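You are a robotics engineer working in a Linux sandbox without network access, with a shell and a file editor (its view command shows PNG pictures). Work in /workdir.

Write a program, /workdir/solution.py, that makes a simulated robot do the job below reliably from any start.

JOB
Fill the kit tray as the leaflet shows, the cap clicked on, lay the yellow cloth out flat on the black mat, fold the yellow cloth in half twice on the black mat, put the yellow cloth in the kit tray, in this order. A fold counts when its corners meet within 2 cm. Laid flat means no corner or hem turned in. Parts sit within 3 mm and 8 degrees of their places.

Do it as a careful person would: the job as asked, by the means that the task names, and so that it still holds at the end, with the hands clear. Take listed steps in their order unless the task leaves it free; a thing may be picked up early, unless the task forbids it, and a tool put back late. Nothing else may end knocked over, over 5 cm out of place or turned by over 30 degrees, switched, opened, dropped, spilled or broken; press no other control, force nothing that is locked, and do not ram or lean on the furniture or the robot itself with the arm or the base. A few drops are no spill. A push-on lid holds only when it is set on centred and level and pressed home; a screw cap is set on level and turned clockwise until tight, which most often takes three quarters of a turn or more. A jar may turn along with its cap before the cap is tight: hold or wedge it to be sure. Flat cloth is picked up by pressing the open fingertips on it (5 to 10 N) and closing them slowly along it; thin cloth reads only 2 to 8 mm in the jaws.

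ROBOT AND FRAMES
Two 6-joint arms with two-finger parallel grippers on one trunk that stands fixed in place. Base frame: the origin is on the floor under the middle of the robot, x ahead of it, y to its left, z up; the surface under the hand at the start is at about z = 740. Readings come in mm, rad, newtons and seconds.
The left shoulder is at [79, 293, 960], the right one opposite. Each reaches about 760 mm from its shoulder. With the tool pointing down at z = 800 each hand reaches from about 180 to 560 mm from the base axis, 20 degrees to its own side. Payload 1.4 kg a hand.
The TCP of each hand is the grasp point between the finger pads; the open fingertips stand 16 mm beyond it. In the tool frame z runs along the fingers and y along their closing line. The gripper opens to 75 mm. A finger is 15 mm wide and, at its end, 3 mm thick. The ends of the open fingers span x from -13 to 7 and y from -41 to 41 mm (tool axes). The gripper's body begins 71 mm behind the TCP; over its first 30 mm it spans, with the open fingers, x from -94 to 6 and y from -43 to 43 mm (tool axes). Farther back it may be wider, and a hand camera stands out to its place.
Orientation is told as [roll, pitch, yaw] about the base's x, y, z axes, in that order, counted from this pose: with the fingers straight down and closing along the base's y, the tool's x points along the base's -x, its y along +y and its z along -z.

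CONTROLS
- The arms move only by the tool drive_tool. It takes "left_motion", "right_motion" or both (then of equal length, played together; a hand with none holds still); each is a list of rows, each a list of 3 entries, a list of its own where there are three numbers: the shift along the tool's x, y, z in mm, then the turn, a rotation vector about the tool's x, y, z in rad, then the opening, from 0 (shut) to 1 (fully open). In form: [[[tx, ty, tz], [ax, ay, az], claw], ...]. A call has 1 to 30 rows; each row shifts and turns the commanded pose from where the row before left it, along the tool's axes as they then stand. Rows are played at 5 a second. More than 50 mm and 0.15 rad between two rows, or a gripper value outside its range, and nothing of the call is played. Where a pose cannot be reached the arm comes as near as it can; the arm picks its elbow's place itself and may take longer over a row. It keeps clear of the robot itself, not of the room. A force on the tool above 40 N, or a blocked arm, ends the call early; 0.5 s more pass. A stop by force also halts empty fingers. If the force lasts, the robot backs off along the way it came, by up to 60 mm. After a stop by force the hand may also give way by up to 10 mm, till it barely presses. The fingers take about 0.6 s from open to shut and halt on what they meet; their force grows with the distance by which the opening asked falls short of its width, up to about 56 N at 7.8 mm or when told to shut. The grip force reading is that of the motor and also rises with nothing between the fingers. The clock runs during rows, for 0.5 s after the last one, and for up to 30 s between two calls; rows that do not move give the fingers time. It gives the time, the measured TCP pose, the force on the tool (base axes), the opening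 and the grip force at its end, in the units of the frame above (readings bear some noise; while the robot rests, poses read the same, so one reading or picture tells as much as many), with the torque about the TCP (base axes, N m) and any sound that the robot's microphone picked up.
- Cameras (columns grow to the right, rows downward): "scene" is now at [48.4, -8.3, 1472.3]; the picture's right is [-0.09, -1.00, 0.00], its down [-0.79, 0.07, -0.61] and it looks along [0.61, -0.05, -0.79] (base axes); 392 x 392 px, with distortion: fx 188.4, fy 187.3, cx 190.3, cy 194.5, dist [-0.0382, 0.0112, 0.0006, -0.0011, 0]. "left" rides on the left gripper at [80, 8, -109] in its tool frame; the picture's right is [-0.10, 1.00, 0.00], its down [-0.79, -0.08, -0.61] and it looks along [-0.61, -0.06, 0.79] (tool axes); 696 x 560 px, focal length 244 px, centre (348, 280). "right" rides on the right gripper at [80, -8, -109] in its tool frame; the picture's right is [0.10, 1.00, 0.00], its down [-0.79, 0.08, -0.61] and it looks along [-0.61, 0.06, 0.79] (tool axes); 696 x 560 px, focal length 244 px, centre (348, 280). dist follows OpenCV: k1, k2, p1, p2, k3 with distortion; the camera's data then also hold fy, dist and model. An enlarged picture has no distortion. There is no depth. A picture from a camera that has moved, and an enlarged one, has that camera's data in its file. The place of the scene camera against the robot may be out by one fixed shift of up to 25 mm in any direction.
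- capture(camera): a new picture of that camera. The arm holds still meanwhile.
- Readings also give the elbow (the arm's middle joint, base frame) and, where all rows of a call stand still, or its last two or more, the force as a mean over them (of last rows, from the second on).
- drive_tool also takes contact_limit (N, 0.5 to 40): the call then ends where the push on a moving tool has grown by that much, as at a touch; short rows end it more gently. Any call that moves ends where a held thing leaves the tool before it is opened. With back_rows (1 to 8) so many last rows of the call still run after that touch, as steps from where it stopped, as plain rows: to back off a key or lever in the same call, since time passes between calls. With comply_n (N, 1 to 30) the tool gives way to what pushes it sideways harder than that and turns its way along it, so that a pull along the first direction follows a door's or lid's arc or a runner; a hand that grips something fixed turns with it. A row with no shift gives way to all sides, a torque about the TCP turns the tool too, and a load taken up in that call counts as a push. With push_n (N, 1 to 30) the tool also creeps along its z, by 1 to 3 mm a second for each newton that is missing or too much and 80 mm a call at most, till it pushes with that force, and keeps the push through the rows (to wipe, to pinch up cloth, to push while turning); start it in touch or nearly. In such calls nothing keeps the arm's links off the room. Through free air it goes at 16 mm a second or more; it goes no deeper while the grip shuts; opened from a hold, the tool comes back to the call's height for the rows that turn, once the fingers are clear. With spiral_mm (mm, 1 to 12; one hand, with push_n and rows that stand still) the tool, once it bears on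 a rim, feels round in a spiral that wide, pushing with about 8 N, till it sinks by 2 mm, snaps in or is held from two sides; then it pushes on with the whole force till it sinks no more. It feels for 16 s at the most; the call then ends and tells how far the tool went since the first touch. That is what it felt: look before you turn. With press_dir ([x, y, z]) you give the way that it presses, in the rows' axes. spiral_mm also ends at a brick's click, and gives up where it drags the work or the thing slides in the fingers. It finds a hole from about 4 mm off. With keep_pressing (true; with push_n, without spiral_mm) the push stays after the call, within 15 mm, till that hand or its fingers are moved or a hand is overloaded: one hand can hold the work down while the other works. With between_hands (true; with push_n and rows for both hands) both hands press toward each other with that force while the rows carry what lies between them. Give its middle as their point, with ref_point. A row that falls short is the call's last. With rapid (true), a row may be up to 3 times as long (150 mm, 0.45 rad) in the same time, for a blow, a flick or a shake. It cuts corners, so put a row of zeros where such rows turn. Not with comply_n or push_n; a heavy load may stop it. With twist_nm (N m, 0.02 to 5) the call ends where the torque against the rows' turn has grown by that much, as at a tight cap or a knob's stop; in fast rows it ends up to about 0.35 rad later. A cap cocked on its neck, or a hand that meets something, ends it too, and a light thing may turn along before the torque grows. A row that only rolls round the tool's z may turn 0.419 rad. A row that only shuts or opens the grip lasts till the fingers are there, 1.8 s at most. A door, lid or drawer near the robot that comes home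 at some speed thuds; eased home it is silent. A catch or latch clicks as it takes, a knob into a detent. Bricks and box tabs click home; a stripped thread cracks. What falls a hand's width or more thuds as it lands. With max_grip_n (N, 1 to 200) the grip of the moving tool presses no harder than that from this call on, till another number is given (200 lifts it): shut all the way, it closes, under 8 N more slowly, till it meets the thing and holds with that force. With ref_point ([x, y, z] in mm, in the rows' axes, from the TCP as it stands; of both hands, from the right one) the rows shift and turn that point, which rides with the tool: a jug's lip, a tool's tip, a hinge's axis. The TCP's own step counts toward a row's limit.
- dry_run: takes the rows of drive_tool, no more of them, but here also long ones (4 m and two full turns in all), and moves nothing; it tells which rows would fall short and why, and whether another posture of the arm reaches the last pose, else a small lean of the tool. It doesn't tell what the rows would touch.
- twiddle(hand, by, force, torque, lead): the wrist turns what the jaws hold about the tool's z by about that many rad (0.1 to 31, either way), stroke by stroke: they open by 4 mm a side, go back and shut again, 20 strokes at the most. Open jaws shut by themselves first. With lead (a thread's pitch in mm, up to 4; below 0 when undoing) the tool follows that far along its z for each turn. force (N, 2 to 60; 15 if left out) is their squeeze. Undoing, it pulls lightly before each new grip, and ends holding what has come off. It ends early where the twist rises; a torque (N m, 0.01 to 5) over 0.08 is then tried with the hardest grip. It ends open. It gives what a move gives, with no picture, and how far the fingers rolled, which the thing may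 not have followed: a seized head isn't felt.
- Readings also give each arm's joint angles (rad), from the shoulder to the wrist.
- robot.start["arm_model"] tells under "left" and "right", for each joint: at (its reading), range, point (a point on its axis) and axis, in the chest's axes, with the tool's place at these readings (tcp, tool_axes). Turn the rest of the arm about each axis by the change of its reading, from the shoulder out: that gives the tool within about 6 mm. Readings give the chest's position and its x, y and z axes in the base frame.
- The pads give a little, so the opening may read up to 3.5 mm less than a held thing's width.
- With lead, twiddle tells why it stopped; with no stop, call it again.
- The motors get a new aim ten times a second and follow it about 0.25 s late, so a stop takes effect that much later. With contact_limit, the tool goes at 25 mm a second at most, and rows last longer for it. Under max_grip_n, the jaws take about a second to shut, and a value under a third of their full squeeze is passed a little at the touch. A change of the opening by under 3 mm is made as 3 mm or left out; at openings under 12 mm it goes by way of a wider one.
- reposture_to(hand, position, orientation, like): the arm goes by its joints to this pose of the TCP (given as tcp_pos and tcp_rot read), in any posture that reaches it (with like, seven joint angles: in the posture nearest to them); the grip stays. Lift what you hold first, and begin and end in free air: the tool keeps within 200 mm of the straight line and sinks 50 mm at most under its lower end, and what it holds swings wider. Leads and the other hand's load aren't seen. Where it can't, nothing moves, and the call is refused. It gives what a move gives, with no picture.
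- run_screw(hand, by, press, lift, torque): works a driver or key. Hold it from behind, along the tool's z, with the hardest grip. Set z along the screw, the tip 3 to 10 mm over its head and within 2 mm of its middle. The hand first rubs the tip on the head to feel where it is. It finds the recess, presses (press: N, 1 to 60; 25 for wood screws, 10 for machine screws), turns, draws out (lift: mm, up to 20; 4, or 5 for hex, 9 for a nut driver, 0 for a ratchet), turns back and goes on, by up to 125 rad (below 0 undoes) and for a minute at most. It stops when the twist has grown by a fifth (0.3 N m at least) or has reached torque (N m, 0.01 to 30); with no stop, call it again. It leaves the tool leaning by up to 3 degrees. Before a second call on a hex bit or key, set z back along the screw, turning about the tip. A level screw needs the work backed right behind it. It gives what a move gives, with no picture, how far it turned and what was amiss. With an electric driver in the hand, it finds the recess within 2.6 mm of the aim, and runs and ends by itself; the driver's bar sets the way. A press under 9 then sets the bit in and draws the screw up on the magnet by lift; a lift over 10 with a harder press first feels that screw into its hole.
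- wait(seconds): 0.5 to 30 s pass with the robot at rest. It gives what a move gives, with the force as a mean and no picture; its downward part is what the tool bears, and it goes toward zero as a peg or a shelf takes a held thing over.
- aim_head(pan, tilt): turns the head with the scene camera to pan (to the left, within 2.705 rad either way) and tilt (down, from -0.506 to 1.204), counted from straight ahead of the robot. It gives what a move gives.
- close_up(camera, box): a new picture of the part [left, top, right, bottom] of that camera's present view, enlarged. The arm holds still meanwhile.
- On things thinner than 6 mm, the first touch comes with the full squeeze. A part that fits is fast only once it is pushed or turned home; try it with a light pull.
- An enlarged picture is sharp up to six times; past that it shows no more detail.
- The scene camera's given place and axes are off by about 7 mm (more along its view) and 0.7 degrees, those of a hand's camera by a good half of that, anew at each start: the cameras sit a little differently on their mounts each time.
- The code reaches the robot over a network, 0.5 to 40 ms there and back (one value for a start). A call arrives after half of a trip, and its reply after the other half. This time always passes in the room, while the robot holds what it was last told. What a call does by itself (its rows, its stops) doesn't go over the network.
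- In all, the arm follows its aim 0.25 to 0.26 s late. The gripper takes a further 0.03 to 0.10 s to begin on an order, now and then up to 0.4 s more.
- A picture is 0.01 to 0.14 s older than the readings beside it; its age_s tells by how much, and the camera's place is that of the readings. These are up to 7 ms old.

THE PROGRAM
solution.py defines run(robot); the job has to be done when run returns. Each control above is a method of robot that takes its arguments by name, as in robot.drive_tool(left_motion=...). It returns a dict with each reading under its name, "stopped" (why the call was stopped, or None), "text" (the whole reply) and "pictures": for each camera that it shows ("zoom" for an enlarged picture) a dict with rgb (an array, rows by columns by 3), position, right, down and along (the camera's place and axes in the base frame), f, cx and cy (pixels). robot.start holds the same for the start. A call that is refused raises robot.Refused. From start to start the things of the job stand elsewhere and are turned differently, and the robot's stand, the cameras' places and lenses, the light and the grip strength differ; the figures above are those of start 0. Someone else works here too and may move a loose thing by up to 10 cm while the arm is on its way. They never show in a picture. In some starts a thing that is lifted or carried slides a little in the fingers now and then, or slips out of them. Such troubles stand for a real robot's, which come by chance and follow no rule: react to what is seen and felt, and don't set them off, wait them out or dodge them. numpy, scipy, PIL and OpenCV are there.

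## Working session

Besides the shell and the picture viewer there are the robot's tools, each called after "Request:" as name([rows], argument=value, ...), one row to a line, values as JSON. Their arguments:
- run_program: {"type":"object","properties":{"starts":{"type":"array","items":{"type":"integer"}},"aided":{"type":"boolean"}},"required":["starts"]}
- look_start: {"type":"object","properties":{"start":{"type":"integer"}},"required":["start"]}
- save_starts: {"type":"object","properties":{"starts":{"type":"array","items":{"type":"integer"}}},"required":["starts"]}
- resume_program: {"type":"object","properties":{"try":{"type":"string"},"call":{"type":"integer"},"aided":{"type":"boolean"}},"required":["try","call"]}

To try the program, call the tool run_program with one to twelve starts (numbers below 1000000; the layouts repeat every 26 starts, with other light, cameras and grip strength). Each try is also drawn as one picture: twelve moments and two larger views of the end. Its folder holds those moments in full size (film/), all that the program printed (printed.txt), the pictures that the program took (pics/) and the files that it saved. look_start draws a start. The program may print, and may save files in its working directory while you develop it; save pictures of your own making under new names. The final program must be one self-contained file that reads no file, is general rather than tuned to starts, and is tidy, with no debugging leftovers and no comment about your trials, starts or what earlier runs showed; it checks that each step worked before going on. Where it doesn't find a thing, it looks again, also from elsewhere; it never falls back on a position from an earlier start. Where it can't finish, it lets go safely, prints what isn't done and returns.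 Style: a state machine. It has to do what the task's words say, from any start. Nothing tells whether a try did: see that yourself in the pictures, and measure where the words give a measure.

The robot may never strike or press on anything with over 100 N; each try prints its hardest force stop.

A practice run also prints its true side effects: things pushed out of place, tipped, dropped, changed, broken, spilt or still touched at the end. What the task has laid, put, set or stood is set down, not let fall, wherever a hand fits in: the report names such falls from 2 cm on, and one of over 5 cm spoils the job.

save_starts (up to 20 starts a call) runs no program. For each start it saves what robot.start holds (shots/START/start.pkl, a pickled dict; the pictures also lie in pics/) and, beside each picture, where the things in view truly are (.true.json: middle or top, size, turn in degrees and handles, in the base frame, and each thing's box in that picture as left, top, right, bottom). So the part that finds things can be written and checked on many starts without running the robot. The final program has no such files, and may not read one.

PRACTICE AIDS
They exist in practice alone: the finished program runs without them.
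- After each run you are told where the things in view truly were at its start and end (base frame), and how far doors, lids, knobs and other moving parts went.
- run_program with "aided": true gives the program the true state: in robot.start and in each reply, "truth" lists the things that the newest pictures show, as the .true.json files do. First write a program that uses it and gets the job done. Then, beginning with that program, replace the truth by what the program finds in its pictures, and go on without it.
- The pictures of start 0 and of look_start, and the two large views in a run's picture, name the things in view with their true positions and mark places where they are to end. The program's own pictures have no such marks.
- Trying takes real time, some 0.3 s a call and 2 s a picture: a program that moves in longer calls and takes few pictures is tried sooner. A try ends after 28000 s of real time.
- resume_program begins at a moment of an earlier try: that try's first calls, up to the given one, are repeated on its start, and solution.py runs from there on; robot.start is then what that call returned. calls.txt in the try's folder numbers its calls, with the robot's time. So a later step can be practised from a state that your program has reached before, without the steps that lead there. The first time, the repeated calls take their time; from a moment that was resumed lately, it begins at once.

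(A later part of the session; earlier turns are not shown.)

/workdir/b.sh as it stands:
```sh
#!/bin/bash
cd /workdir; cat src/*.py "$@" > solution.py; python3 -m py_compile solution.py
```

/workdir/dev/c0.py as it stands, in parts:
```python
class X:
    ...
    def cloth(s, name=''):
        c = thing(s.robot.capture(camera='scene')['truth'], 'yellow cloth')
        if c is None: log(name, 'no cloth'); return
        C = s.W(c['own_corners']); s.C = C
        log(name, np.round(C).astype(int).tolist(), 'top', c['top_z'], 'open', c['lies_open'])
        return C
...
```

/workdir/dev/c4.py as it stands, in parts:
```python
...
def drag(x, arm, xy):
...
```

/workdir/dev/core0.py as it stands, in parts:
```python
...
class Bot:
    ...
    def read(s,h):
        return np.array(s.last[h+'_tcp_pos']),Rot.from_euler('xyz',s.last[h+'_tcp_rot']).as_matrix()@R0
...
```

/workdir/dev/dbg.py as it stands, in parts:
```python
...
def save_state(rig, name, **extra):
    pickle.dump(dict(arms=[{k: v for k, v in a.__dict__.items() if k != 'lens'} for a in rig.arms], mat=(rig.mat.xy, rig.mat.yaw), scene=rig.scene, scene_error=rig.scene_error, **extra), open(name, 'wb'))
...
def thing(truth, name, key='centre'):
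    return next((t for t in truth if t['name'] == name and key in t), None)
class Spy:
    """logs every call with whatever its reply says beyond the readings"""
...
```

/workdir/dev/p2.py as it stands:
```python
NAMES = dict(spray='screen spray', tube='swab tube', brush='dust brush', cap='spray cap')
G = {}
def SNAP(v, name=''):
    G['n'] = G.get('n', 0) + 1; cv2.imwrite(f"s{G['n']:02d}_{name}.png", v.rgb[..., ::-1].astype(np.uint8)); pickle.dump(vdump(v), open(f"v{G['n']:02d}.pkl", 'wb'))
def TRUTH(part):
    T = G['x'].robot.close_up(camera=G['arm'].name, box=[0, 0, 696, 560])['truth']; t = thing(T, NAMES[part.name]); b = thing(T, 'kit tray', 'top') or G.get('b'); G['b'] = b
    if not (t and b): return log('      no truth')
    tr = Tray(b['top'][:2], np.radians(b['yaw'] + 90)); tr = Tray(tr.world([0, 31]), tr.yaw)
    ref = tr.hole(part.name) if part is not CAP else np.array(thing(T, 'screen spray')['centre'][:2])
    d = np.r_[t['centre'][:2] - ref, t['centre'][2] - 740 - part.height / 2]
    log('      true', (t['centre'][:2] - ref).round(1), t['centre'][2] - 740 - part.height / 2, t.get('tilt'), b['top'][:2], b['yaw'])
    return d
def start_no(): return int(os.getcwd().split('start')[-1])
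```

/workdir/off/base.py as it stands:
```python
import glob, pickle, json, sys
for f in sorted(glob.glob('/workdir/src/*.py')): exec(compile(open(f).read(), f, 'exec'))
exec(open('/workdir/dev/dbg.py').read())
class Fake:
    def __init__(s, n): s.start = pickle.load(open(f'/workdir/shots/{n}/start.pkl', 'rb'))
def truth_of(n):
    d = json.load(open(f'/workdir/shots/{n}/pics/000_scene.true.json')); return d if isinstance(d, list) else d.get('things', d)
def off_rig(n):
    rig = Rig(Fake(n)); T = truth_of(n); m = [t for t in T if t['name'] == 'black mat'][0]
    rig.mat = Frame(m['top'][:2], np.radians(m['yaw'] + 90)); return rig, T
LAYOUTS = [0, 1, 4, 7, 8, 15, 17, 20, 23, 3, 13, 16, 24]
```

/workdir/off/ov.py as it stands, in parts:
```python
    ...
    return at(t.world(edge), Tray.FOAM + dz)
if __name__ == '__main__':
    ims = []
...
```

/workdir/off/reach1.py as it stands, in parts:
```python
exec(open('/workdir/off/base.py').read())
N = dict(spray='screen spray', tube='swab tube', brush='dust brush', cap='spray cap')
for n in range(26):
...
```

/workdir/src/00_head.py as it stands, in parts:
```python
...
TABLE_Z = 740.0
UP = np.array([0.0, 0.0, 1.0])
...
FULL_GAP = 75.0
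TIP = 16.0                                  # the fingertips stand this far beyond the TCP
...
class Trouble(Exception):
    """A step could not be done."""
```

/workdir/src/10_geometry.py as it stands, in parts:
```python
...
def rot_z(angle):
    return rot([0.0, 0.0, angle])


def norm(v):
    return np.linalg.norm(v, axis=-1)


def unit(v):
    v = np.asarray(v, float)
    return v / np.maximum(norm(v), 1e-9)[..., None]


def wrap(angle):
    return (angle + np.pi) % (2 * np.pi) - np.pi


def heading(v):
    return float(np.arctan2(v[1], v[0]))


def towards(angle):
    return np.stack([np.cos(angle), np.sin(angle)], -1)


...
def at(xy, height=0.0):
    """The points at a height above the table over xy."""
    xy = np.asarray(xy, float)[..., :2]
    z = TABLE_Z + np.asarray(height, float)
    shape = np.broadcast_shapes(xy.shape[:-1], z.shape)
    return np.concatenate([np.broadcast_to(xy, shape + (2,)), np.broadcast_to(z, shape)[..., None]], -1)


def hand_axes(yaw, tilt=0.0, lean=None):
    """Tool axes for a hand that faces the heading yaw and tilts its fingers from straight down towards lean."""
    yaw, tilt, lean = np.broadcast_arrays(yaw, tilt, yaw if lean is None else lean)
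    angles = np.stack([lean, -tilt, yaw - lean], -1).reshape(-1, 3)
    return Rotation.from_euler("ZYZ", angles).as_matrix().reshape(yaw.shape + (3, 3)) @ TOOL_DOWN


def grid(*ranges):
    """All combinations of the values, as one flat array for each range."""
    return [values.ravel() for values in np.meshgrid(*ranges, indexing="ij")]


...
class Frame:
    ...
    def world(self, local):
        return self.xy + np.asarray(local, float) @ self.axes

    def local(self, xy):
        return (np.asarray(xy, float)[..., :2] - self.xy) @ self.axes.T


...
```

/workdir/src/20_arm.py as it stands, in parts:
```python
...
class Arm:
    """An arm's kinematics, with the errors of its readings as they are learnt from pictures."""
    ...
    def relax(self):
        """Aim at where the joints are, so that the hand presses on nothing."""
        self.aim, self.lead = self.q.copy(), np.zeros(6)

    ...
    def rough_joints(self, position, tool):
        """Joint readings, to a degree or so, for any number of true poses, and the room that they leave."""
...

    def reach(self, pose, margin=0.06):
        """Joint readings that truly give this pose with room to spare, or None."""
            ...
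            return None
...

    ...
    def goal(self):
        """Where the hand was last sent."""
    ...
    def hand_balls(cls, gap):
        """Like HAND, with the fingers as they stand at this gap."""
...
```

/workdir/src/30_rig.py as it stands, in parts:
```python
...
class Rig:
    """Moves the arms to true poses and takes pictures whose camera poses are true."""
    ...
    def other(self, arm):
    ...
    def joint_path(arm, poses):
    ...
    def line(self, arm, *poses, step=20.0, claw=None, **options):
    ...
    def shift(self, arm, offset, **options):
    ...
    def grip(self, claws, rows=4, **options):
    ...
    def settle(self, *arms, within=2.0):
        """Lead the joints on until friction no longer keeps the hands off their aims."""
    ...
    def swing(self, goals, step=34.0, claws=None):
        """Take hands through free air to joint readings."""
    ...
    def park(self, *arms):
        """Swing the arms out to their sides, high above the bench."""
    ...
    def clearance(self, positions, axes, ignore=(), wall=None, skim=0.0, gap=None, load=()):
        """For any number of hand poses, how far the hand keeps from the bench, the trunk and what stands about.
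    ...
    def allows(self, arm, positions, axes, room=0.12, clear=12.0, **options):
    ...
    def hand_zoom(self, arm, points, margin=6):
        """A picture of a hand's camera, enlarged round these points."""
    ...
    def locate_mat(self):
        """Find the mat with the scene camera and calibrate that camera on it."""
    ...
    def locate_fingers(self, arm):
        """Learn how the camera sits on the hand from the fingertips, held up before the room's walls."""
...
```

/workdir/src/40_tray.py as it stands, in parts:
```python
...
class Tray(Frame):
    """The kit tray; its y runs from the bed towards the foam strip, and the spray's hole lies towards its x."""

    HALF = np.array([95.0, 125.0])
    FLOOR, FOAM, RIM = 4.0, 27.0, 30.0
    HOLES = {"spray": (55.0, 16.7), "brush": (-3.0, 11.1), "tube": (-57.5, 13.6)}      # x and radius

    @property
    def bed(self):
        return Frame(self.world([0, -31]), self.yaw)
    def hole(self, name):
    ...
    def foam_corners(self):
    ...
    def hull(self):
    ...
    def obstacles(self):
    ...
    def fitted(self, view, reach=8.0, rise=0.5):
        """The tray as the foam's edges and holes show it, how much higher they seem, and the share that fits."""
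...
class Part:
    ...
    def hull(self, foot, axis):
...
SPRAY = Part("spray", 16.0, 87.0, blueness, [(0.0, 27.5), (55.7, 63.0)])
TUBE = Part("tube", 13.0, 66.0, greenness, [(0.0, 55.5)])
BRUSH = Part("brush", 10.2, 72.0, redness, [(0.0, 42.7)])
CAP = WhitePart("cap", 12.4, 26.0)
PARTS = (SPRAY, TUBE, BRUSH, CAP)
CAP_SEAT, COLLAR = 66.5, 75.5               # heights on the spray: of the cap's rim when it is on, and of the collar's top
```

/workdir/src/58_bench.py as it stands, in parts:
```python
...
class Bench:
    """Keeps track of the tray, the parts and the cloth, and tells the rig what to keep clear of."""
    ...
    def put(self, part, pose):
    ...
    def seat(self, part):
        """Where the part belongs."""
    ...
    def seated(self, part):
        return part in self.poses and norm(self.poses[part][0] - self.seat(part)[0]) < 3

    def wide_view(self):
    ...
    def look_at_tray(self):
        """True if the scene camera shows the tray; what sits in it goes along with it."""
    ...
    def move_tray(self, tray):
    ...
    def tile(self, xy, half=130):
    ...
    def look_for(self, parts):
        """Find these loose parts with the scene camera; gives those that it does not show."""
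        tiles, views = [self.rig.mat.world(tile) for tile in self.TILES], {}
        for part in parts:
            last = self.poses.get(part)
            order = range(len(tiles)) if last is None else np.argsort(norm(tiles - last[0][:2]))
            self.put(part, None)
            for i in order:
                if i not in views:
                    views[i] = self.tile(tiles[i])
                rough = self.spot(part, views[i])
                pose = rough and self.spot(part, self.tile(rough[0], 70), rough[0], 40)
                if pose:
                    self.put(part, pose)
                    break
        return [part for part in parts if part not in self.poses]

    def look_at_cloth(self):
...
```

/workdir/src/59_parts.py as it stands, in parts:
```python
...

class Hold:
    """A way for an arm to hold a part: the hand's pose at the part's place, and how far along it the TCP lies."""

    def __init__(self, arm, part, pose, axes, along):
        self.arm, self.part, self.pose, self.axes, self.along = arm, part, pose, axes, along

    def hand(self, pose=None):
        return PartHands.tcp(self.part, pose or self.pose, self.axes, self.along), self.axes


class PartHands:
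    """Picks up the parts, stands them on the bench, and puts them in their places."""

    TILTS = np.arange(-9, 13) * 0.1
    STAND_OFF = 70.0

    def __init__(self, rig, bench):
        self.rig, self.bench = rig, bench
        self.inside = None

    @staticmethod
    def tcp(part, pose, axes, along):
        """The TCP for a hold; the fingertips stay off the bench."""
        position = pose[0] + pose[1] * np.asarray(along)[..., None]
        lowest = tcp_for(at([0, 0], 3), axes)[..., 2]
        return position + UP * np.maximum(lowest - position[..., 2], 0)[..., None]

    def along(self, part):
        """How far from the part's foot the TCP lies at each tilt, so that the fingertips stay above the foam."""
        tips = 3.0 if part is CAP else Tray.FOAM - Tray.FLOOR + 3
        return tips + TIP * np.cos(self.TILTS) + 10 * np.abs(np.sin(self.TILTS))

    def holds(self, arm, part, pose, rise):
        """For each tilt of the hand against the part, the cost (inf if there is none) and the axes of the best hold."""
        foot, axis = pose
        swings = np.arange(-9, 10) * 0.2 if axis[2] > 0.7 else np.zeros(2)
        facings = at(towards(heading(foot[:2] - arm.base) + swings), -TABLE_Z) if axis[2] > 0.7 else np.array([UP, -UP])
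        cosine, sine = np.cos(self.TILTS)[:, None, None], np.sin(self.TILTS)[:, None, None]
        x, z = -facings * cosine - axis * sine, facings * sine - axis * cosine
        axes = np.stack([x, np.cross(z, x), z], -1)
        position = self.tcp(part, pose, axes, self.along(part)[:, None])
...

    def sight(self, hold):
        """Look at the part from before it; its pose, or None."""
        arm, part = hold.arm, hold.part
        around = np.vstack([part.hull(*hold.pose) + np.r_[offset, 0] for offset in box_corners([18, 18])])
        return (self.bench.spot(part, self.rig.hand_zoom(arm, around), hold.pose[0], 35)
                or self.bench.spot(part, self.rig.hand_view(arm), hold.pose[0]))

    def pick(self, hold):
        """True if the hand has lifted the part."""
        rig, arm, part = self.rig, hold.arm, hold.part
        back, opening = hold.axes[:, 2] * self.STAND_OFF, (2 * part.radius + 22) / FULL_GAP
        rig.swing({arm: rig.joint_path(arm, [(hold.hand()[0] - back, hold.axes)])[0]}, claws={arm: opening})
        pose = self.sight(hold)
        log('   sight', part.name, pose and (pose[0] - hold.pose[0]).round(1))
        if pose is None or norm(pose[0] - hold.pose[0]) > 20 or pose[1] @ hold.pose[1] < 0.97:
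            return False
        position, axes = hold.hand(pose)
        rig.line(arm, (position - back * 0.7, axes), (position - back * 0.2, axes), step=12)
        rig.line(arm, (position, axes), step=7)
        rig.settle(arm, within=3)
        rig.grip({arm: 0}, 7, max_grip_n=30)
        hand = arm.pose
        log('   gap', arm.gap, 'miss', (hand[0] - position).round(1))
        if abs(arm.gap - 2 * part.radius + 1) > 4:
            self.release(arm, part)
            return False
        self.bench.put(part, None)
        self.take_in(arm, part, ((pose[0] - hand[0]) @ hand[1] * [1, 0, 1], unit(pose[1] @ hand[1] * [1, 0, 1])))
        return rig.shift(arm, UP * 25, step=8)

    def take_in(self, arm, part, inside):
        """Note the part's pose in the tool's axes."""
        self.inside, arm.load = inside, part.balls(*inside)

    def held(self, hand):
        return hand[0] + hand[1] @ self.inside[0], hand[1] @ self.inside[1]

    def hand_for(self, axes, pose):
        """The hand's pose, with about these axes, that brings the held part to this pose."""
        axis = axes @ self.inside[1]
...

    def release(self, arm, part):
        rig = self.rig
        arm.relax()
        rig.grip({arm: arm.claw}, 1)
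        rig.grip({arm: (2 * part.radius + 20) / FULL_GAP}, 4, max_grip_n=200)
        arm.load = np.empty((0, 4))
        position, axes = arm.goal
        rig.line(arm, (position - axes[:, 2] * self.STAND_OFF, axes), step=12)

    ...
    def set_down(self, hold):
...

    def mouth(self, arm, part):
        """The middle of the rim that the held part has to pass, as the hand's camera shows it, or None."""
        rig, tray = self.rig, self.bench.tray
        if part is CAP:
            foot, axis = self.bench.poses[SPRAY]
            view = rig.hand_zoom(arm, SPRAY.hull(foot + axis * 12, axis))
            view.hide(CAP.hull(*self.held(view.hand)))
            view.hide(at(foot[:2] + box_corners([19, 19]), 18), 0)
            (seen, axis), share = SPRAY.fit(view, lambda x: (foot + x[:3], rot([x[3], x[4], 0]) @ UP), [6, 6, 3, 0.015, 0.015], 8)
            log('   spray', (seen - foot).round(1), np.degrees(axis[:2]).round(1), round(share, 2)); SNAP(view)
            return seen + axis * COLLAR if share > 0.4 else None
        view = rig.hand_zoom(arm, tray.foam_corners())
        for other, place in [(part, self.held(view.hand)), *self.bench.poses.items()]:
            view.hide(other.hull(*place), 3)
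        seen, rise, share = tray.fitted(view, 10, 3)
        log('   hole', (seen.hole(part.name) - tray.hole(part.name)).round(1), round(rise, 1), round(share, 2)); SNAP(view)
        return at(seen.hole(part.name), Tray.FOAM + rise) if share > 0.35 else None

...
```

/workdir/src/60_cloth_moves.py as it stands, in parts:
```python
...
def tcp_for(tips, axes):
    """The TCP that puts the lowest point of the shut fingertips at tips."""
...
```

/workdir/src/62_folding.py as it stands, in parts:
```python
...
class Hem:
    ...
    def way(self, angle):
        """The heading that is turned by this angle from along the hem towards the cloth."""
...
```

View /workdir/view/a.png

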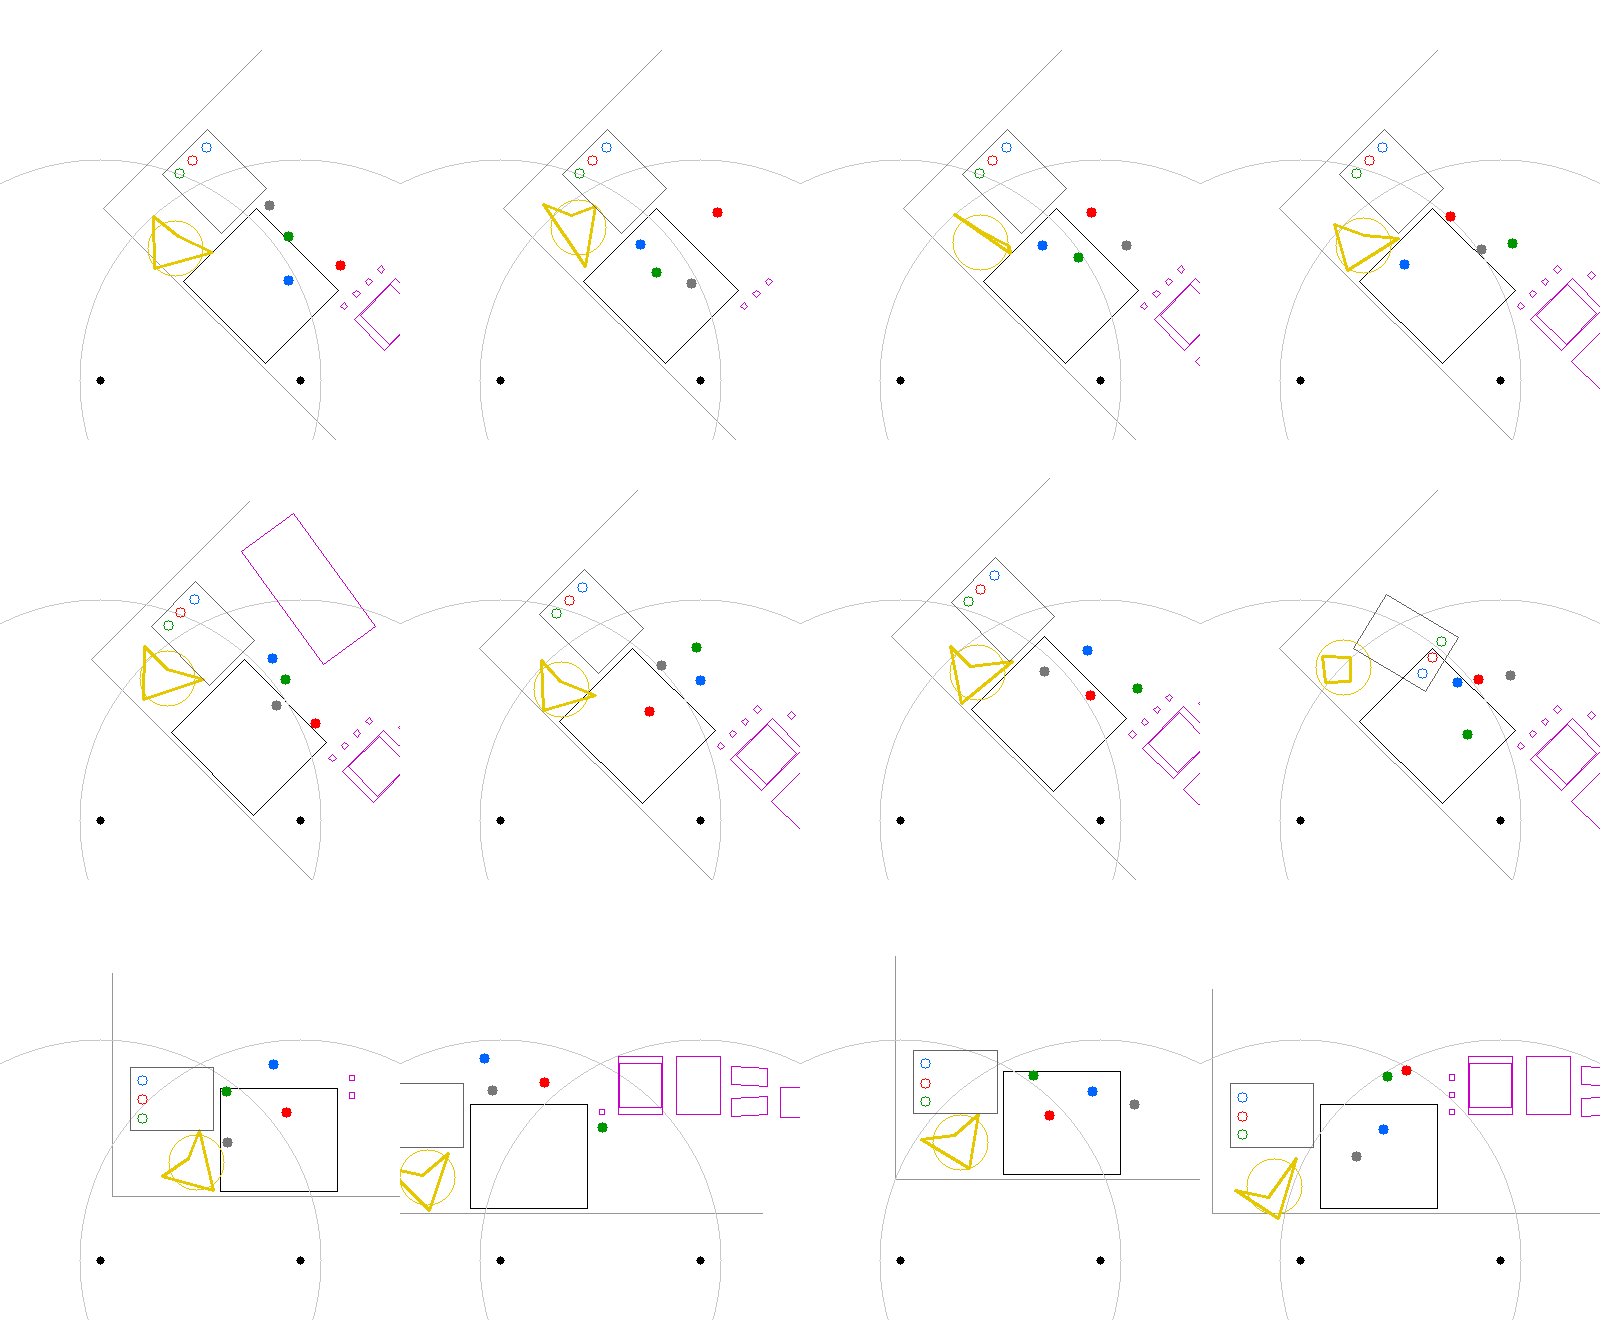

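```bash
cd /workdir && cat > off/reach2.py <<'E'
exec(open('/workdir/off/base.py').read())
rig, T = off_rig(20); a = rig.right
print(a.lengths, a.home, a.home_angles, a.senses)
for tilt, h in ((1.1, 56), (.5, 45)):
  for r in range(738 if tilt > 1 else 636, 0, -4)[:9]:
    R = hand_axes(0, tilt); p = at(a.base + [r, 0], h); q, room = a.rough_joints(p, R); qq = a.reach((p, R), -.02)
    print(tilt, r, round(float(room), 2), q, None if qq is None else qq[2].round(2))
E
python3 off/reach2.py
```

```text
[264.05 252.16  73.96] [-0.49  0.1   1.78  1.26  1.58 -0.49] [-0.49  0.1   1.54  1.5  -0.01 -0.49] [ 1.  1.  1.  1. -1.  1.]
1.1 738 -1.0 [-0.    1.6   0.24  0.2   1.57 -0.  ] None
1.1 734 -1.0 [-0.    1.6   0.24  0.2   1.57 -0.  ] None
1.1 730 -0.03 [-0.    1.58  0.27  0.18  1.57 -0.  ] None
1.1 726 0.19 [-0.    1.48  0.49  0.07  1.57 -0.  ] 0.48
1.1 722 0.29 [-0.    1.43  0.59  0.02  1.57 -0.  ] 0.58
1.1 718 0.37 [-0.    1.39  0.67 -0.02  1.57 -0.  ] 0.66
1.1 714 0.44 [-0.    1.36  0.74 -0.06  1.57 -0.  ] 0.73
1.1 710 0.5 [-0.    1.33  0.8  -0.09  1.57 -0.  ] 0.79
1.1 706 0.55 [-0.    1.3   0.85 -0.11  1.57 -0.  ] 0.84
0.5 636 -1.0 [-0.    1.46  0.24  0.94  1.57  0.  ] None
0.5 632 -1.0 [-0.    1.46  0.24  0.94  1.57  0.  ] None
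0.5 628 -1.0 [-0.    1.46  0.24  0.94  1.57  0.  ] None
0.5 624 -1.0 [-0.    1.46  0.24  0.94  1.57  0.  ] None
0.5 620 -1.0 [-0.    1.46  0.24  0.94  1.57  0.  ] None
0.5 616 -1.0 [-0.    1.46  0.24  0.94  1.57  0.  ] None
0.5 612 -1.0 [-0.    1.46  0.24  0.94  1.57  0.  ] None
0.5 608 0.1 [-0.    1.38  0.4   0.86  1.57  0.  ] 0.39
0.5 604 0.23 [-0.    1.32  0.53  0.79  1.57  0.  ] 0.53
```

```bash
cd /workdir && python3 - <<'E'
p='src/59_parts.py'; s=open(p).read()
a=s.index("class Hold:"); b=s.index("    def sight(self, hold):")
s=s[:a]+'''class Hold:
    """A way for an arm to hold a part: the hand's axes, and the TCP's place against the part's foot."""

    def __init__(self, arm, part, pose, axes, offset):
        self.arm, self.part, self.pose, self.axes, self.offset = arm, part, pose, axes, offset


class PartHands:
    """Picks up the parts, stands them on the bench, and puts them in their places."""

    TILTS = np.r_[np.arange(-9, 11) * 0.1, 1.1, 1.15]
    STAND_OFF = 70.0

    def __init__(self, rig, bench):
        self.rig, self.bench = rig, bench
        self.part = self.inside = None

    def holds(self, arm, part, pose, rise):
        """For each tilt of the hand against the part: the cost (inf if there is none), axes and offset of the best hold."""
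        foot, axis = pose
        swings = np.arange(-9, 10) * 0.2 if axis[2] > 0.7 else np.zeros(2)
        facings = at(towards(heading(foot[:2] - arm.base) + swings), -TABLE_Z) if axis[2] > 0.7 else np.array([UP, -UP])
        tilts = self.TILTS[:, None, None]
        x, z = -facings * np.cos(tilts) - axis * np.sin(tilts), facings * np.sin(tilts) - axis * np.cos(tilts)
        axes = np.stack([x, np.cross(z, x), z], -1)
        # The fingertips stay above the foam; the flattest holds, for far parts, take them high up and by the fingertips.
        along = (3 if part is CAP else Tray.FOAM - Tray.FLOOR + 5) + TIP * np.cos(tilts) + 10 * np.abs(np.sin(tilts))
        position = foot + np.where(tilts > 1.05, axis * min(part.height - 12, 55) - z * 9, axis * along)
        position = position + UP * np.maximum(tcp_for(at([0, 0], 3), axes) - position, 0)
        outward = at(unit(foot[:2] - arm.base) * 6, -TABLE_Z)
        stations = np.array([position + outward, position + UP * rise, position - z * self.STAND_OFF])
        room = arm.rough_joints(stations, axes)[1].min(0)
        good, clear = room > 0.08, np.zeros(room.shape)
        ignore = (part.name, "foam", "near rim", "far rim") + ("spray",) * (part is CAP and rise > 30)
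        clear[good] = self.rig.clearance(stations[:, good], axes[good], ignore, skim=8, gap=2 * part.radius + 22).min(0)
        cost = 0.06 * swings ** 2 + 0.04 / np.maximum(room, 0.01) + 3 / np.maximum(clear, 0.1)
        cost = np.where(good & (clear > 5), cost, np.inf)
        best = np.arange(len(cost)), cost.argmin(1)
        return cost[best] + 0.5 * (self.TILTS - 0.25) ** 2, axes[best], position[best] - foot

    def plan(self, part, source, target, rise):
        """The cost and the holds at both ends for taking a part from one pose to another with one hand."""
        best = (np.inf, None, None)
        for arm in self.rig.arms:
            ends = [self.holds(arm, part, source, 25), self.holds(arm, part, target, rise)]
            cost = ends[0][0] + ends[1][0]
            i = cost.argmin()
            if cost[i] < best[0]:
                best = (cost[i], *(Hold(arm, part, pose, end[1][i], end[2][i]) for pose, end in zip((source, target), ends)))
        return best

    def seat_cost(self, part, tray):
        """How awkward it is, at best, to put the part in its place in a tray that stands so."""
        foot = at(tray.hole((SPRAY if part is CAP else part).name), Tray.FLOOR + CAP_SEAT * (part is CAP))
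        return min(self.holds(arm, part, (foot, UP), 40)[0].min() for arm in self.rig.arms)

    def free_spots(self, part):
        """Places on and behind the mat where a part can stand well apart from everything else."""
        spots = self.rig.mat.world(np.stack(grid(np.arange(-110, 241, 50), np.arange(-150, 151, 50)), -1))
        gaps = [norm(np.maximum(np.abs(frame.local(spots)) - half, 0))
                for name, (frame, half, _) in self.rig.obstacles.items() if name != part.name]
        gaps.append(norm(spots[:, None] - self.bench.cloth).min(1))
        return spots[np.min(gaps, 0) > 50]

    def plan_relay(self, part, spots, target):
        """Like plan, by way of that one of the spots from which the part is best taken on to the target."""
        source, best = self.bench.poses[part], (np.inf, None, None)
        for xy in spots:
            cost, *holds = self.plan(part, source, (at(xy), UP), 25)
            if cost < 2 * best[0]:
                cost = 0.3 * cost + min(self.plan(part, (at(xy), UP), target, 40)[0], 10 + norm(xy - target[0][:2]) / 100)
                best = min(best, (cost + norm(xy - source[0][:2]) / 3000, *holds), key=lambda option: option[0])
        return best

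'''+s[b:]
a=s.index("    def pick(self, hold):"); b=s.index("    def held(self, hand):")
s=s[:a]+'''    def pick(self, hold):
        """True if the hand has lifted the part."""
        rig, arm, part, axes = self.rig, hold.arm, hold.part, hold.axes
        back, opening = axes[:, 2] * self.STAND_OFF, (2 * part.radius + 22) / FULL_GAP
        rig.park(rig.other(arm))
        rig.swing({arm: rig.joint_path(arm, [(hold.pose[0] + hold.offset - back, axes)])[0]}, claws={arm: opening})
        pose = self.sight(hold)
        log('   sight', part.name, pose and (pose[0] - hold.pose[0]).round(1))
        if pose is None or norm(pose[0] - hold.pose[0]) > 20 or pose[1] @ hold.pose[1] < 0.97:
            return False
        position = pose[0] + hold.offset
        position = next((position - axes[:, 2] * short for short in (0, 3) if arm.reach((position - axes[:, 2] * short, axes), 0.03) is not None),
                        position - axes[:, 2] * 6)
        rig.line(arm, (position - back * 0.7, axes), (position - back * 0.2, axes), step=12)
        rig.line(arm, (position, axes), step=7)
        rig.settle(arm, within=3)
        rig.grip({arm: 0}, 7, max_grip_n=30)
        hand = arm.pose
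        log('   gap', arm.gap, 'miss', (hand[0] - position).round(1))
        self.part = part
        if abs(arm.gap - 2 * part.radius + 1) > 4:
            self.release(arm)
            return False
        self.bench.put(part, None)
        self.take_in(arm, ((pose[0] - hand[0]) @ hand[1] * [1, 0, 1], unit(pose[1] @ hand[1] * [1, 0, 1])))
        return rig.shift(arm, UP * 25, step=8)

    def take_in(self, arm, inside):
        """Note the part's pose in the tool's axes."""
        self.inside, arm.load = inside, self.part.balls(*inside)

'''+s[b:]
s=s.replace("self.take_in(arm, part, ","self.take_in(arm, ").replace("def release(self, arm, part):","def release(self, arm):").replace("self.release(arm, part)","self.release(arm)")
s=s.replace("rig.grip({arm: (2 * part.radius + 20) / FULL_GAP}, 4, max_grip_n=200)\n        arm.load = np.empty((0, 4))","rig.grip({arm: (2 * self.part.radius + 20) / FULL_GAP}, 4, max_grip_n=200)\n        self.part, arm.load = None, np.empty((0, 4))")
s=s.replace('''    def mouth(self, arm, part):''','''    def put_aside(self, arm):
        """Stand the held part on the nearest free spot that the hand can serve."""
        position, axes = arm.pose
        for xy in sorted(self.free_spots(self.part), key=lambda spot: norm(spot - position[:2])):
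            for turn in heading(xy - arm.base) - heading(axes[:2, 2] - axes[:2, 0]) + np.array([0, 0.5, -0.5, 1, -1]):
                there, turned = self.hand_for(rot_z(turn) @ axes, (at(xy), UP))
                stations = there + np.array([0 * UP, UP * 30, -turned[:, 2] * self.STAND_OFF])
                if self.rig.allows(arm, stations, np.array([turned] * 3), clear=4, skim=8).all():
                    return self.set_down(Hold(arm, self.part, (at(xy), UP), turned, None))
        return False

    def mouth(self, arm, part):''')
s+='''

class Drag:
    """A way for an arm to slide the tray to a target, holding it by a wall of its bed."""

    WALLS = ([([x, y], np.pi / 2) for x in (-92.5, 92.5) for y in (-95, -65, -35, -5)]
             + [([x, -122.5], 0.0) for x in (-60, -20, 20, 60)])
    OPENING = 30.0

    def __init__(self, rig, tray, target):
        self.rig, self.target, self.cost = rig, target, np.inf
        self.trays = [Tray(tray.xy + (target.xy - tray.xy) * share, tray.yaw + wrap(target.yaw - tray.yaw) * share)
                      for share in np.linspace(0, 1, 6)]
        index, turns, tilts = grid(range(len(self.WALLS)), [0, np.pi], np.arange(-8, 9) * 0.1)
        spots, along = (np.array(values)[index] for values in zip(*self.WALLS))
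        axes = np.array([hand_axes(tray.yaw + along + turns, tilts) for tray in self.trays])
        positions = tcp_for(np.array([at(tray.world(spots), 13) for tray in self.trays]), axes)
        loose = [part.name for part in PARTS if not part.name in rig.obstacles or (np.abs(tray.local(rig.obstacles[part.name][0].xy)) > Tray.HALF).any()]
        clear = np.minimum(rig.clearance(positions[0], axes[0], ["bed", "near rim", "far rim", "end rim"] + loose, skim=10, gap=self.OPENING),
                           rig.clearance(positions[-1], axes[-1], [*tray.obstacles(), *(part.name for part in PARTS)], skim=10, gap=self.OPENING))
        for arm in rig.arms:
            room = np.minimum(*(arm.rough_joints(positions - axes[..., 2] * back, axes)[1].min(0) for back in (-8, 60)))
            cost = np.where((room > 0.1) & (clear > 8), 0.5 * tilts ** 2 + 0.08 / np.maximum(room, 0.01) + 3 / np.maximum(clear, 1), np.inf)
            if cost.min() < self.cost:
                self.cost, self.arm = cost.min(), arm
                self.poses = list(zip(positions[:, cost.argmin()], axes[:, cost.argmin()]))

    def sweeps(self, part, xy):
        """Whether the tray or the hand would come near the part if it stood at these places."""
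        balls = Arm.hand_balls(self.OPENING)
        centres = np.vstack([position + balls[:, :3] @ axes.T for position, axes in self.poses])
        beyond = np.stack(np.broadcast_arrays(norm(xy[..., None, :] - centres[:, :2]) - part.radius, centres[:, 2] - TABLE_Z - part.height), -1)
        by_hand = (norm(np.maximum(beyond, 0)) - np.tile(balls[:, 3], len(self.poses))).min(-1)
        by_tray = np.min([norm(np.maximum(np.abs(tray.local(xy)) - Tray.HALF, 0)) for tray in self.trays], 0) - part.radius
        return np.minimum(by_hand, by_tray) < 22

    def run(self):
        """True if the hand got hold of the wall and slid it all the way."""
        rig, arm = self.rig, self.arm
        position, axes = self.poses[0]
        rig.park(rig.other(arm))
        rig.swing({arm: rig.joint_path(arm, [(position - axes[:, 2] * 60, axes)])[0]}, claws={arm: self.OPENING / FULL_GAP})
        view = rig.hand_zoom(arm, self.trays[0].foam_corners())
        seen, _, share = self.trays[0].fitted(view, 12, 3)
        offset = seen.world(self.trays[0].local(position)) - position[:2]
        log('   tray seen', offset.round(1), round(share, 2)); SNAP(view)
        if norm(offset) > 8 and share > 0.35:
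            return False
        rig.line(arm, (position, axes), step=8)
        rig.settle(arm, within=3)
        rig.grip({arm: 0}, 7, max_grip_n=45)
        log('   wall', arm.gap, (arm.pose[0] - position).round(1))
        done = 2 < arm.gap < 9 and rig.line(arm, *self.poses[1:], step=8)
        arm.relax()
        rig.grip({arm: self.OPENING / FULL_GAP}, max_grip_n=200)
        rig.shift(arm, -arm.goal[1][:, 2] * 60, step=12)
        return done
'''
open(p,'w').write(s)
p='src/40_tray.py'; s=open(p).read()
s=s.replace("PARTS = (SPRAY, TUBE, BRUSH, CAP)","PARTS = (SPRAY, CAP, BRUSH, TUBE)            # in the leaflet's order")
open(p,'w').write(s)
p='src/58_bench.py'; s=open(p).read()
s=s.replace('''        for part in parts:
            last = self.poses.get(part)''','''        for part in sorted(parts, key=lambda part: part is CAP):
            last = self.poses.get(part)''')
s=s.replace('''        return part in self.poses and norm(self.poses[part][0] - self.seat(part)[0]) < 3''','''        known = part in self.poses and (part is not CAP or self.seated(SPRAY))
        return known and norm(self.poses[part][0] - self.seat(part)[0]) < 3''')
open(p,'w').write(s)
E
cat > src/80_job.py <<'E'


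# ---------------------------------------------------------------- the job, as a state machine

class Job:
    """Each state is a method that does one step, checks it, and names the next state."""

    PATIENCE = 14           # how many steps may go wrong before the job is given up

    def __init__(self, robot):
        self.rig = Rig(robot)
        self.bench = self.parts = self.home = None
        self.troubles = 0

    def run(self, state="calibrate"):
        while state != "done":
            log('STATE', state, self.rig.reply["clock"], round(time.process_time()))
            try:
                state = getattr(self, state)()
            except (Trouble, self.rig.robot.Refused) as trouble:
                log('TROUBLE', trouble)
                self.troubles += 1
                self.let_go()
                if self.troubles > self.PATIENCE or self.bench is None:
                    return print(f"Stopped in the step '{state}': {trouble}.")
                state = "survey"

    def let_go(self):
        """Set down what the hands hold, and take them out of the way."""
        rig = self.rig
        for arm in rig.arms:
            arm.relax()
            if len(arm.load) and not (arm.gap > 12 and self.parts.put_aside(arm)):
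                self.parts.release(arm)
        rig.park(*rig.arms)

    def calibrate(self):
        rig = self.rig
        rig.park(*rig.arms)
        rig.locate_mat()
        for arm in rig.arms:
            rig.locate_fingers(arm)
            rig.calibrate(arm)
            rig.park(arm)
        self.bench = Bench(rig)
        self.parts = PartHands(rig, self.bench)
        return "survey"

    def survey(self):
        """Look where the tray and the loose parts are now."""
        bench = self.bench
        self.rig.park(*self.rig.arms)
        if not bench.look_at_tray() or not bench.look_at_cloth():
            raise Trouble("the tray or the cloth is not in view")
        missing = bench.look_for([part for part in PARTS if not bench.seated(part)])
        if missing:
            raise Trouble(f"the {missing[0].name} is not in view")
        loose = [part for part in PARTS if not bench.seated(part)]
        if not loose:
            return "return_tray" if self.home else "flatten"
        return "fetch_tray" if max(self.parts.seat_cost(part, bench.tray) for part in loose) > 0.65 else "fill"

    def slide_tray(self, drag):
        """Move one part out of the tray's way or, if there is none, slide the tray; True in that case."""
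        bench, parts = self.bench, self.parts
        if drag.cost == np.inf:
            raise Trouble("no hand can slide the tray")
        for part in PARTS:
            if not bench.seated(part) and drag.sweeps(part, bench.poses[part][0][:2]):
                spots = parts.free_spots(part)
                target = at(drag.target.hole((SPRAY if part is CAP else part).name), Tray.FLOOR + CAP_SEAT * (part is CAP))
                spots = spots[~drag.sweeps(part, spots) & (np.abs(drag.target.local(spots)) > Tray.HALF + 60).any(-1)]
                self.move_part(*parts.plan_relay(part, spots, (target, UP))[1:], parts.set_down)
                return False
        if not drag.run():
            raise Trouble("the tray did not follow the hand")
        bench.move_tray(drag.target)
        return True

    def move_part(self, source, target, finish):
        if source is None:
            raise Trouble("no hand can take a part where it has to go")
        log(source.part.name, finish.__name__, source.arm.name, 'tilt', round(np.arccos(-source.axes[2, 2]), 2), target.pose[0].round()); G['arm'] = source.arm
        if not self.parts.pick(source):
            raise Trouble(f"the {source.part.name} was not picked up")
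        if not finish(target):
            raise Trouble(f"the {source.part.name} did not get to its place")

    def fetch_tray(self):
        """Slide the tray along the bench until the hands reach its holes with ease."""
        rig, tray = self.rig, self.bench.tray
        self.home = self.home or tray
        options = []
        obstacles, rig.obstacles = rig.obstacles, {}
        for offset in np.stack(grid([0, -25], np.arange(-240, 241, 40)), -1):
            target = Tray(tray.xy + offset @ rig.mat.axes, tray.yaw)
            if rig.mat.local(target.hull())[:, 1].max() < 460:
                cost = max(self.parts.seat_cost(part, target) for part in PARTS)
                options.append((cost + norm(offset) / 1000 + 0.1 * (offset[0] != 0), target))
        rig.obstacles = obstacles
        target = min(options, key=lambda option: option[0])[1]
        log('fetch', rig.mat.local(target.xy) - rig.mat.local(tray.xy))
        if norm(target.xy - tray.xy) < 1:
            return "fill"
        self.slide_tray(Drag(rig, tray, target))
        return "survey"

    def fill(self):
        """Put the next part in its place, or nearer to it."""
        bench, parts = self.bench, self.parts
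        part = next(part for part in PARTS if not bench.seated(part))
        cost, *holds = parts.plan(part, bench.poses[part], bench.seat(part), 40)
        if cost > 0.85:
            relay_cost, *relay = parts.plan_relay(part, parts.free_spots(part), bench.seat(part))
            log('relay', cost, relay_cost)
            if relay_cost < cost - 0.1:
                self.move_part(*relay, parts.set_down)
                return "survey"
        self.move_part(*holds, parts.insert)
        return "survey"

    def return_tray(self):
        if norm(self.bench.tray.xy - self.home.xy) > 20:
            self.slide_tray(Drag(self.rig, self.bench.tray, self.home))
        else:
            self.home = None
        return "survey"

    def flatten(self):
        return "done"
E
cat > dev/j0.py <<'E'
@guard
def run(robot):
    robot = Spy(robot); job = G['job'] = Job(robot)
    class x: pass
    x.robot = robot; G['x'] = x
    job.run(); save_state(job.rig, 'state.pkl', tray=(job.bench.tray.xy, job.bench.tray.yaw), calls=robot.n); SNAP(job.bench.wide_view())
E
cat > off/plan1.py <<'E'
exec(open('/workdir/off/base.py').read())
log = print; G = {}
N = dict(spray='screen spray', tube='swab tube', brush='dust brush', cap='spray cap')
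def off_job(n):
    rig, T = off_rig(n); job = Job.__new__(Job); job.rig = rig; B = job.bench = Bench(rig); job.parts = PartHands(rig, B); job.home = None
    t = thing(T, 'kit tray', 'top'); tr = Tray(t['top'][:2], np.radians(t['yaw'] + 90)); B.tray = Tray(tr.world([0, 31]), tr.yaw)
    c = thing(T, 'yellow cloth'); B.cloth = np.vstack([np.array(c['own_corners'])[:, :2], c['centre'][:2] + 80 * towards(np.arange(12) * .52)])
    for p in PARTS: B.put(p, (at(thing(T, N[p.name])['centre']), UP))
    return job
if __name__ == '__main__':
  for n in map(int, sys.argv[1:]):
    job = off_job(n); B = job.bench; t0 = time.time(); out = []
    def survey():
        loose = [p for p in PARTS if not B.seated(p)]
        if not loose: return "return_tray" if job.home else "done"
        return "fetch_tray" if max(job.parts.seat_cost(p, B.tray) for p in loose) > 0.65 else "fill"
    def move_part(a, b, fin):
        if a is None: raise Trouble('no plan')
        out.append(f'{a.part.name}:{fin.__name__[0]}{a.arm.name[0].upper()}{np.arccos(-a.axes[2,2]):.1f}'); B.put(a.part, b.pose)
    job.survey, job.move_part = survey, move_part; log = lambda *a: None
    Drag.run = lambda s: out.append(f'drag{s.arm.name[0].upper()}{job.rig.mat.local(s.target.xy).round()} c{s.cost:.2f}') or True
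    state = 'survey'
    try:
        for i in range(50):
            state = getattr(job, state)()
            if state == 'done': break
    except Trouble as t: out.append(str(t))
    print(n, *out, round(time.time() - t0))
E
python3 off/plan1.py $(seq 0 25)
```

```text
0 spray:sR0.5 spray:iL0.5 cap:sR0.4 cap:iL0.5 brush:sR0.8 brush:iL0.5 tube:iL0.5 5
1 spray:iL0.4 cap:iL0.4 brush:sR0.7 brush:iL0.4 tube:iL0.6 2
2 spray:iL0.4 cap:iL0.5 brush:iL0.4 tube:iL0.5 0
3 spray:sR0.3 cap:sR0.3 tube:sR0.3 dragR[123. 121.] c0.29 spray:iR0.5 cap:iR0.5 brush:iR0.5 tube:iR0.4 dragR[123. 321.] c0.29 3Traceback (most recent call last):
  File "/workdir/off/plan1.py", line 12, in <module>
    job = off_job(n); B = job.bench; t0 = time.time(); out = []
  File "/workdir/off/plan1.py", line 6, in off_job
    t = thing(T, 'kit tray', 'top'); tr = Tray(t['top'][:2], np.radians(t['yaw'] + 90)); B.tray = Tray(tr.world([0, 31]), tr.yaw)
                                               ~^^^^^^^
TypeError: 'NoneType' object is not subscriptable
```

```bash
cd /workdir && python3 - <<'E'
p='off/plan1.py'; s=open(p).read()
s=s.replace("t = thing(T, 'kit tray', 'top'); tr = Tray(t['top'][:2], np.radians(t['yaw'] + 90)); B.tray = Tray(tr.world([0, 31]), tr.yaw)","t = thing(T, 'kit tray'); B.tray = Tray(t['centre'][:2], np.radians(t['yaw'] + 90)) if t else Tray(rig.mat.world([123, 320]), rig.mat.yaw)")
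open(p,'w').write(s)
E
python3 off/plan1.py $(seq 4 25)
```

```text
4 spray:iL0.6 cap:iL0.6 brush:iL0.8 tube:iL0.5 0
5 spray:sR0.3 tube:sR0.3 dragR[124. 120.] c0.29 spray:iR0.5 cap:iR0.5 brush:iR0.6 tube:iR0.4 dragR[124. 320.] c0.29 3
6 spray:sR0.3 brush:sR0.4 tube:sR0.3 dragR[123. 120.] c0.29 spray:iR0.5 cap:iR0.5 brush:iR0.5 tube:iR0.4 dragR[123. 320.] c0.29 3
7 spray:iL0.4 cap:sR0.5 cap:iL0.4 brush:sR0.3 brush:iL0.5 tube:iR0.8 6
8 spray:sR0.6 spray:iL0.6 cap:iL0.5 brush:sR0.3 brush:iL0.5 tube:iL0.7 3
9 spray:iL0.7 cap:iL0.5 brush:sR0.8 brush:iL0.5 tube:sR0.3 tube:iL0.5 3
10 spray:sR0.4 spray:iL0.5 cap:iL0.7 brush:sL0.8 brush:iL0.5 tube:iL0.5 3
11 spray:iL0.5 cap:iL0.5 brush:sR0.6 brush:iL0.5 tube:iL0.5 2
12 spray:sR0.6 spray:iL0.5 cap:iL0.5 brush:sR0.6 brush:iL0.5 tube:sR0.8 tube:iL0.5 5
13 spray:sR0.3 cap:sR0.3 brush:sR0.3 dragL[123. 120.] c0.34 spray:iR0.6 cap:iR0.6 brush:iL0.7 tube:iR0.5 dragL[123. 320.] c0.34 3
14 spray:sR0.5 spray:iL0.5 cap:iL0.6 brush:sR0.4 brush:iL0.5 tube:sR0.5 tube:iL0.5 5
15 spray:iL0.4 cap:iL0.6 brush:iL0.5 tube:sR0.8 tube:iL0.4 2
16 spray:sR0.4 cap:sR0.4 tube:sR0.2 dragR[123. 160.] c0.28 spray:iR0.5 cap:iR0.6 brush:iR0.5 tube:iL0.5 dragR[123. 320.] c0.28 4
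17 spray:iL0.7 cap:iL0.6 brush:iL0.5 tube:iL0.4 0
18 spray:sR0.4 cap:sR0.4 brush:sR0.2 dragL[123. 120.] c0.34 spray:iR0.6 cap:iR0.6 brush:iL0.7 tube:iR0.7 dragL[123. 320.] c0.34 3
19 spray:sR0.3 brush:sR0.2 dragL[123. 120.] c0.34 spray:iR0.6 cap:iR0.6 brush:iL0.7 tube:iL0.5 dragL[123. 320.] c0.34 2
20 spray:sR1.1 spray:iL0.7 cap:iL0.6 brush:iL0.7 tube:sR0.4 tube:iL0.5 2
21 spray:sR0.6 spray:iL0.5 cap:iL0.6 brush:sR0.6 brush:iL0.5 tube:sR0.3 tube:iL0.5 5
22 spray:sR0.4 spray:iL0.4 cap:iL0.4 brush:iL0.7 tube:iL0.7 1
23 spray:sR0.3 spray:iL0.7 cap:sR0.4 cap:iL0.6 brush:iL0.7 tube:sR0.5 tube:iL0.5 4
24 spray:sR0.3 cap:sR0.4 brush:sR0.3 dragR[123.  80.] c0.37 spray:iR0.5 cap:iR0.6 brush:iR0.5 tube:iR0.4 dragR[123. 320.] c0.37 2
25 spray:iR0.4 cap:iR0.6 brush:iR0.3 tube:iR0.4 0
```

```bash
cd /workdir && ./b.sh dev/dbg.py dev/p2.py dev/j0.py
```

```text
(no output)
```

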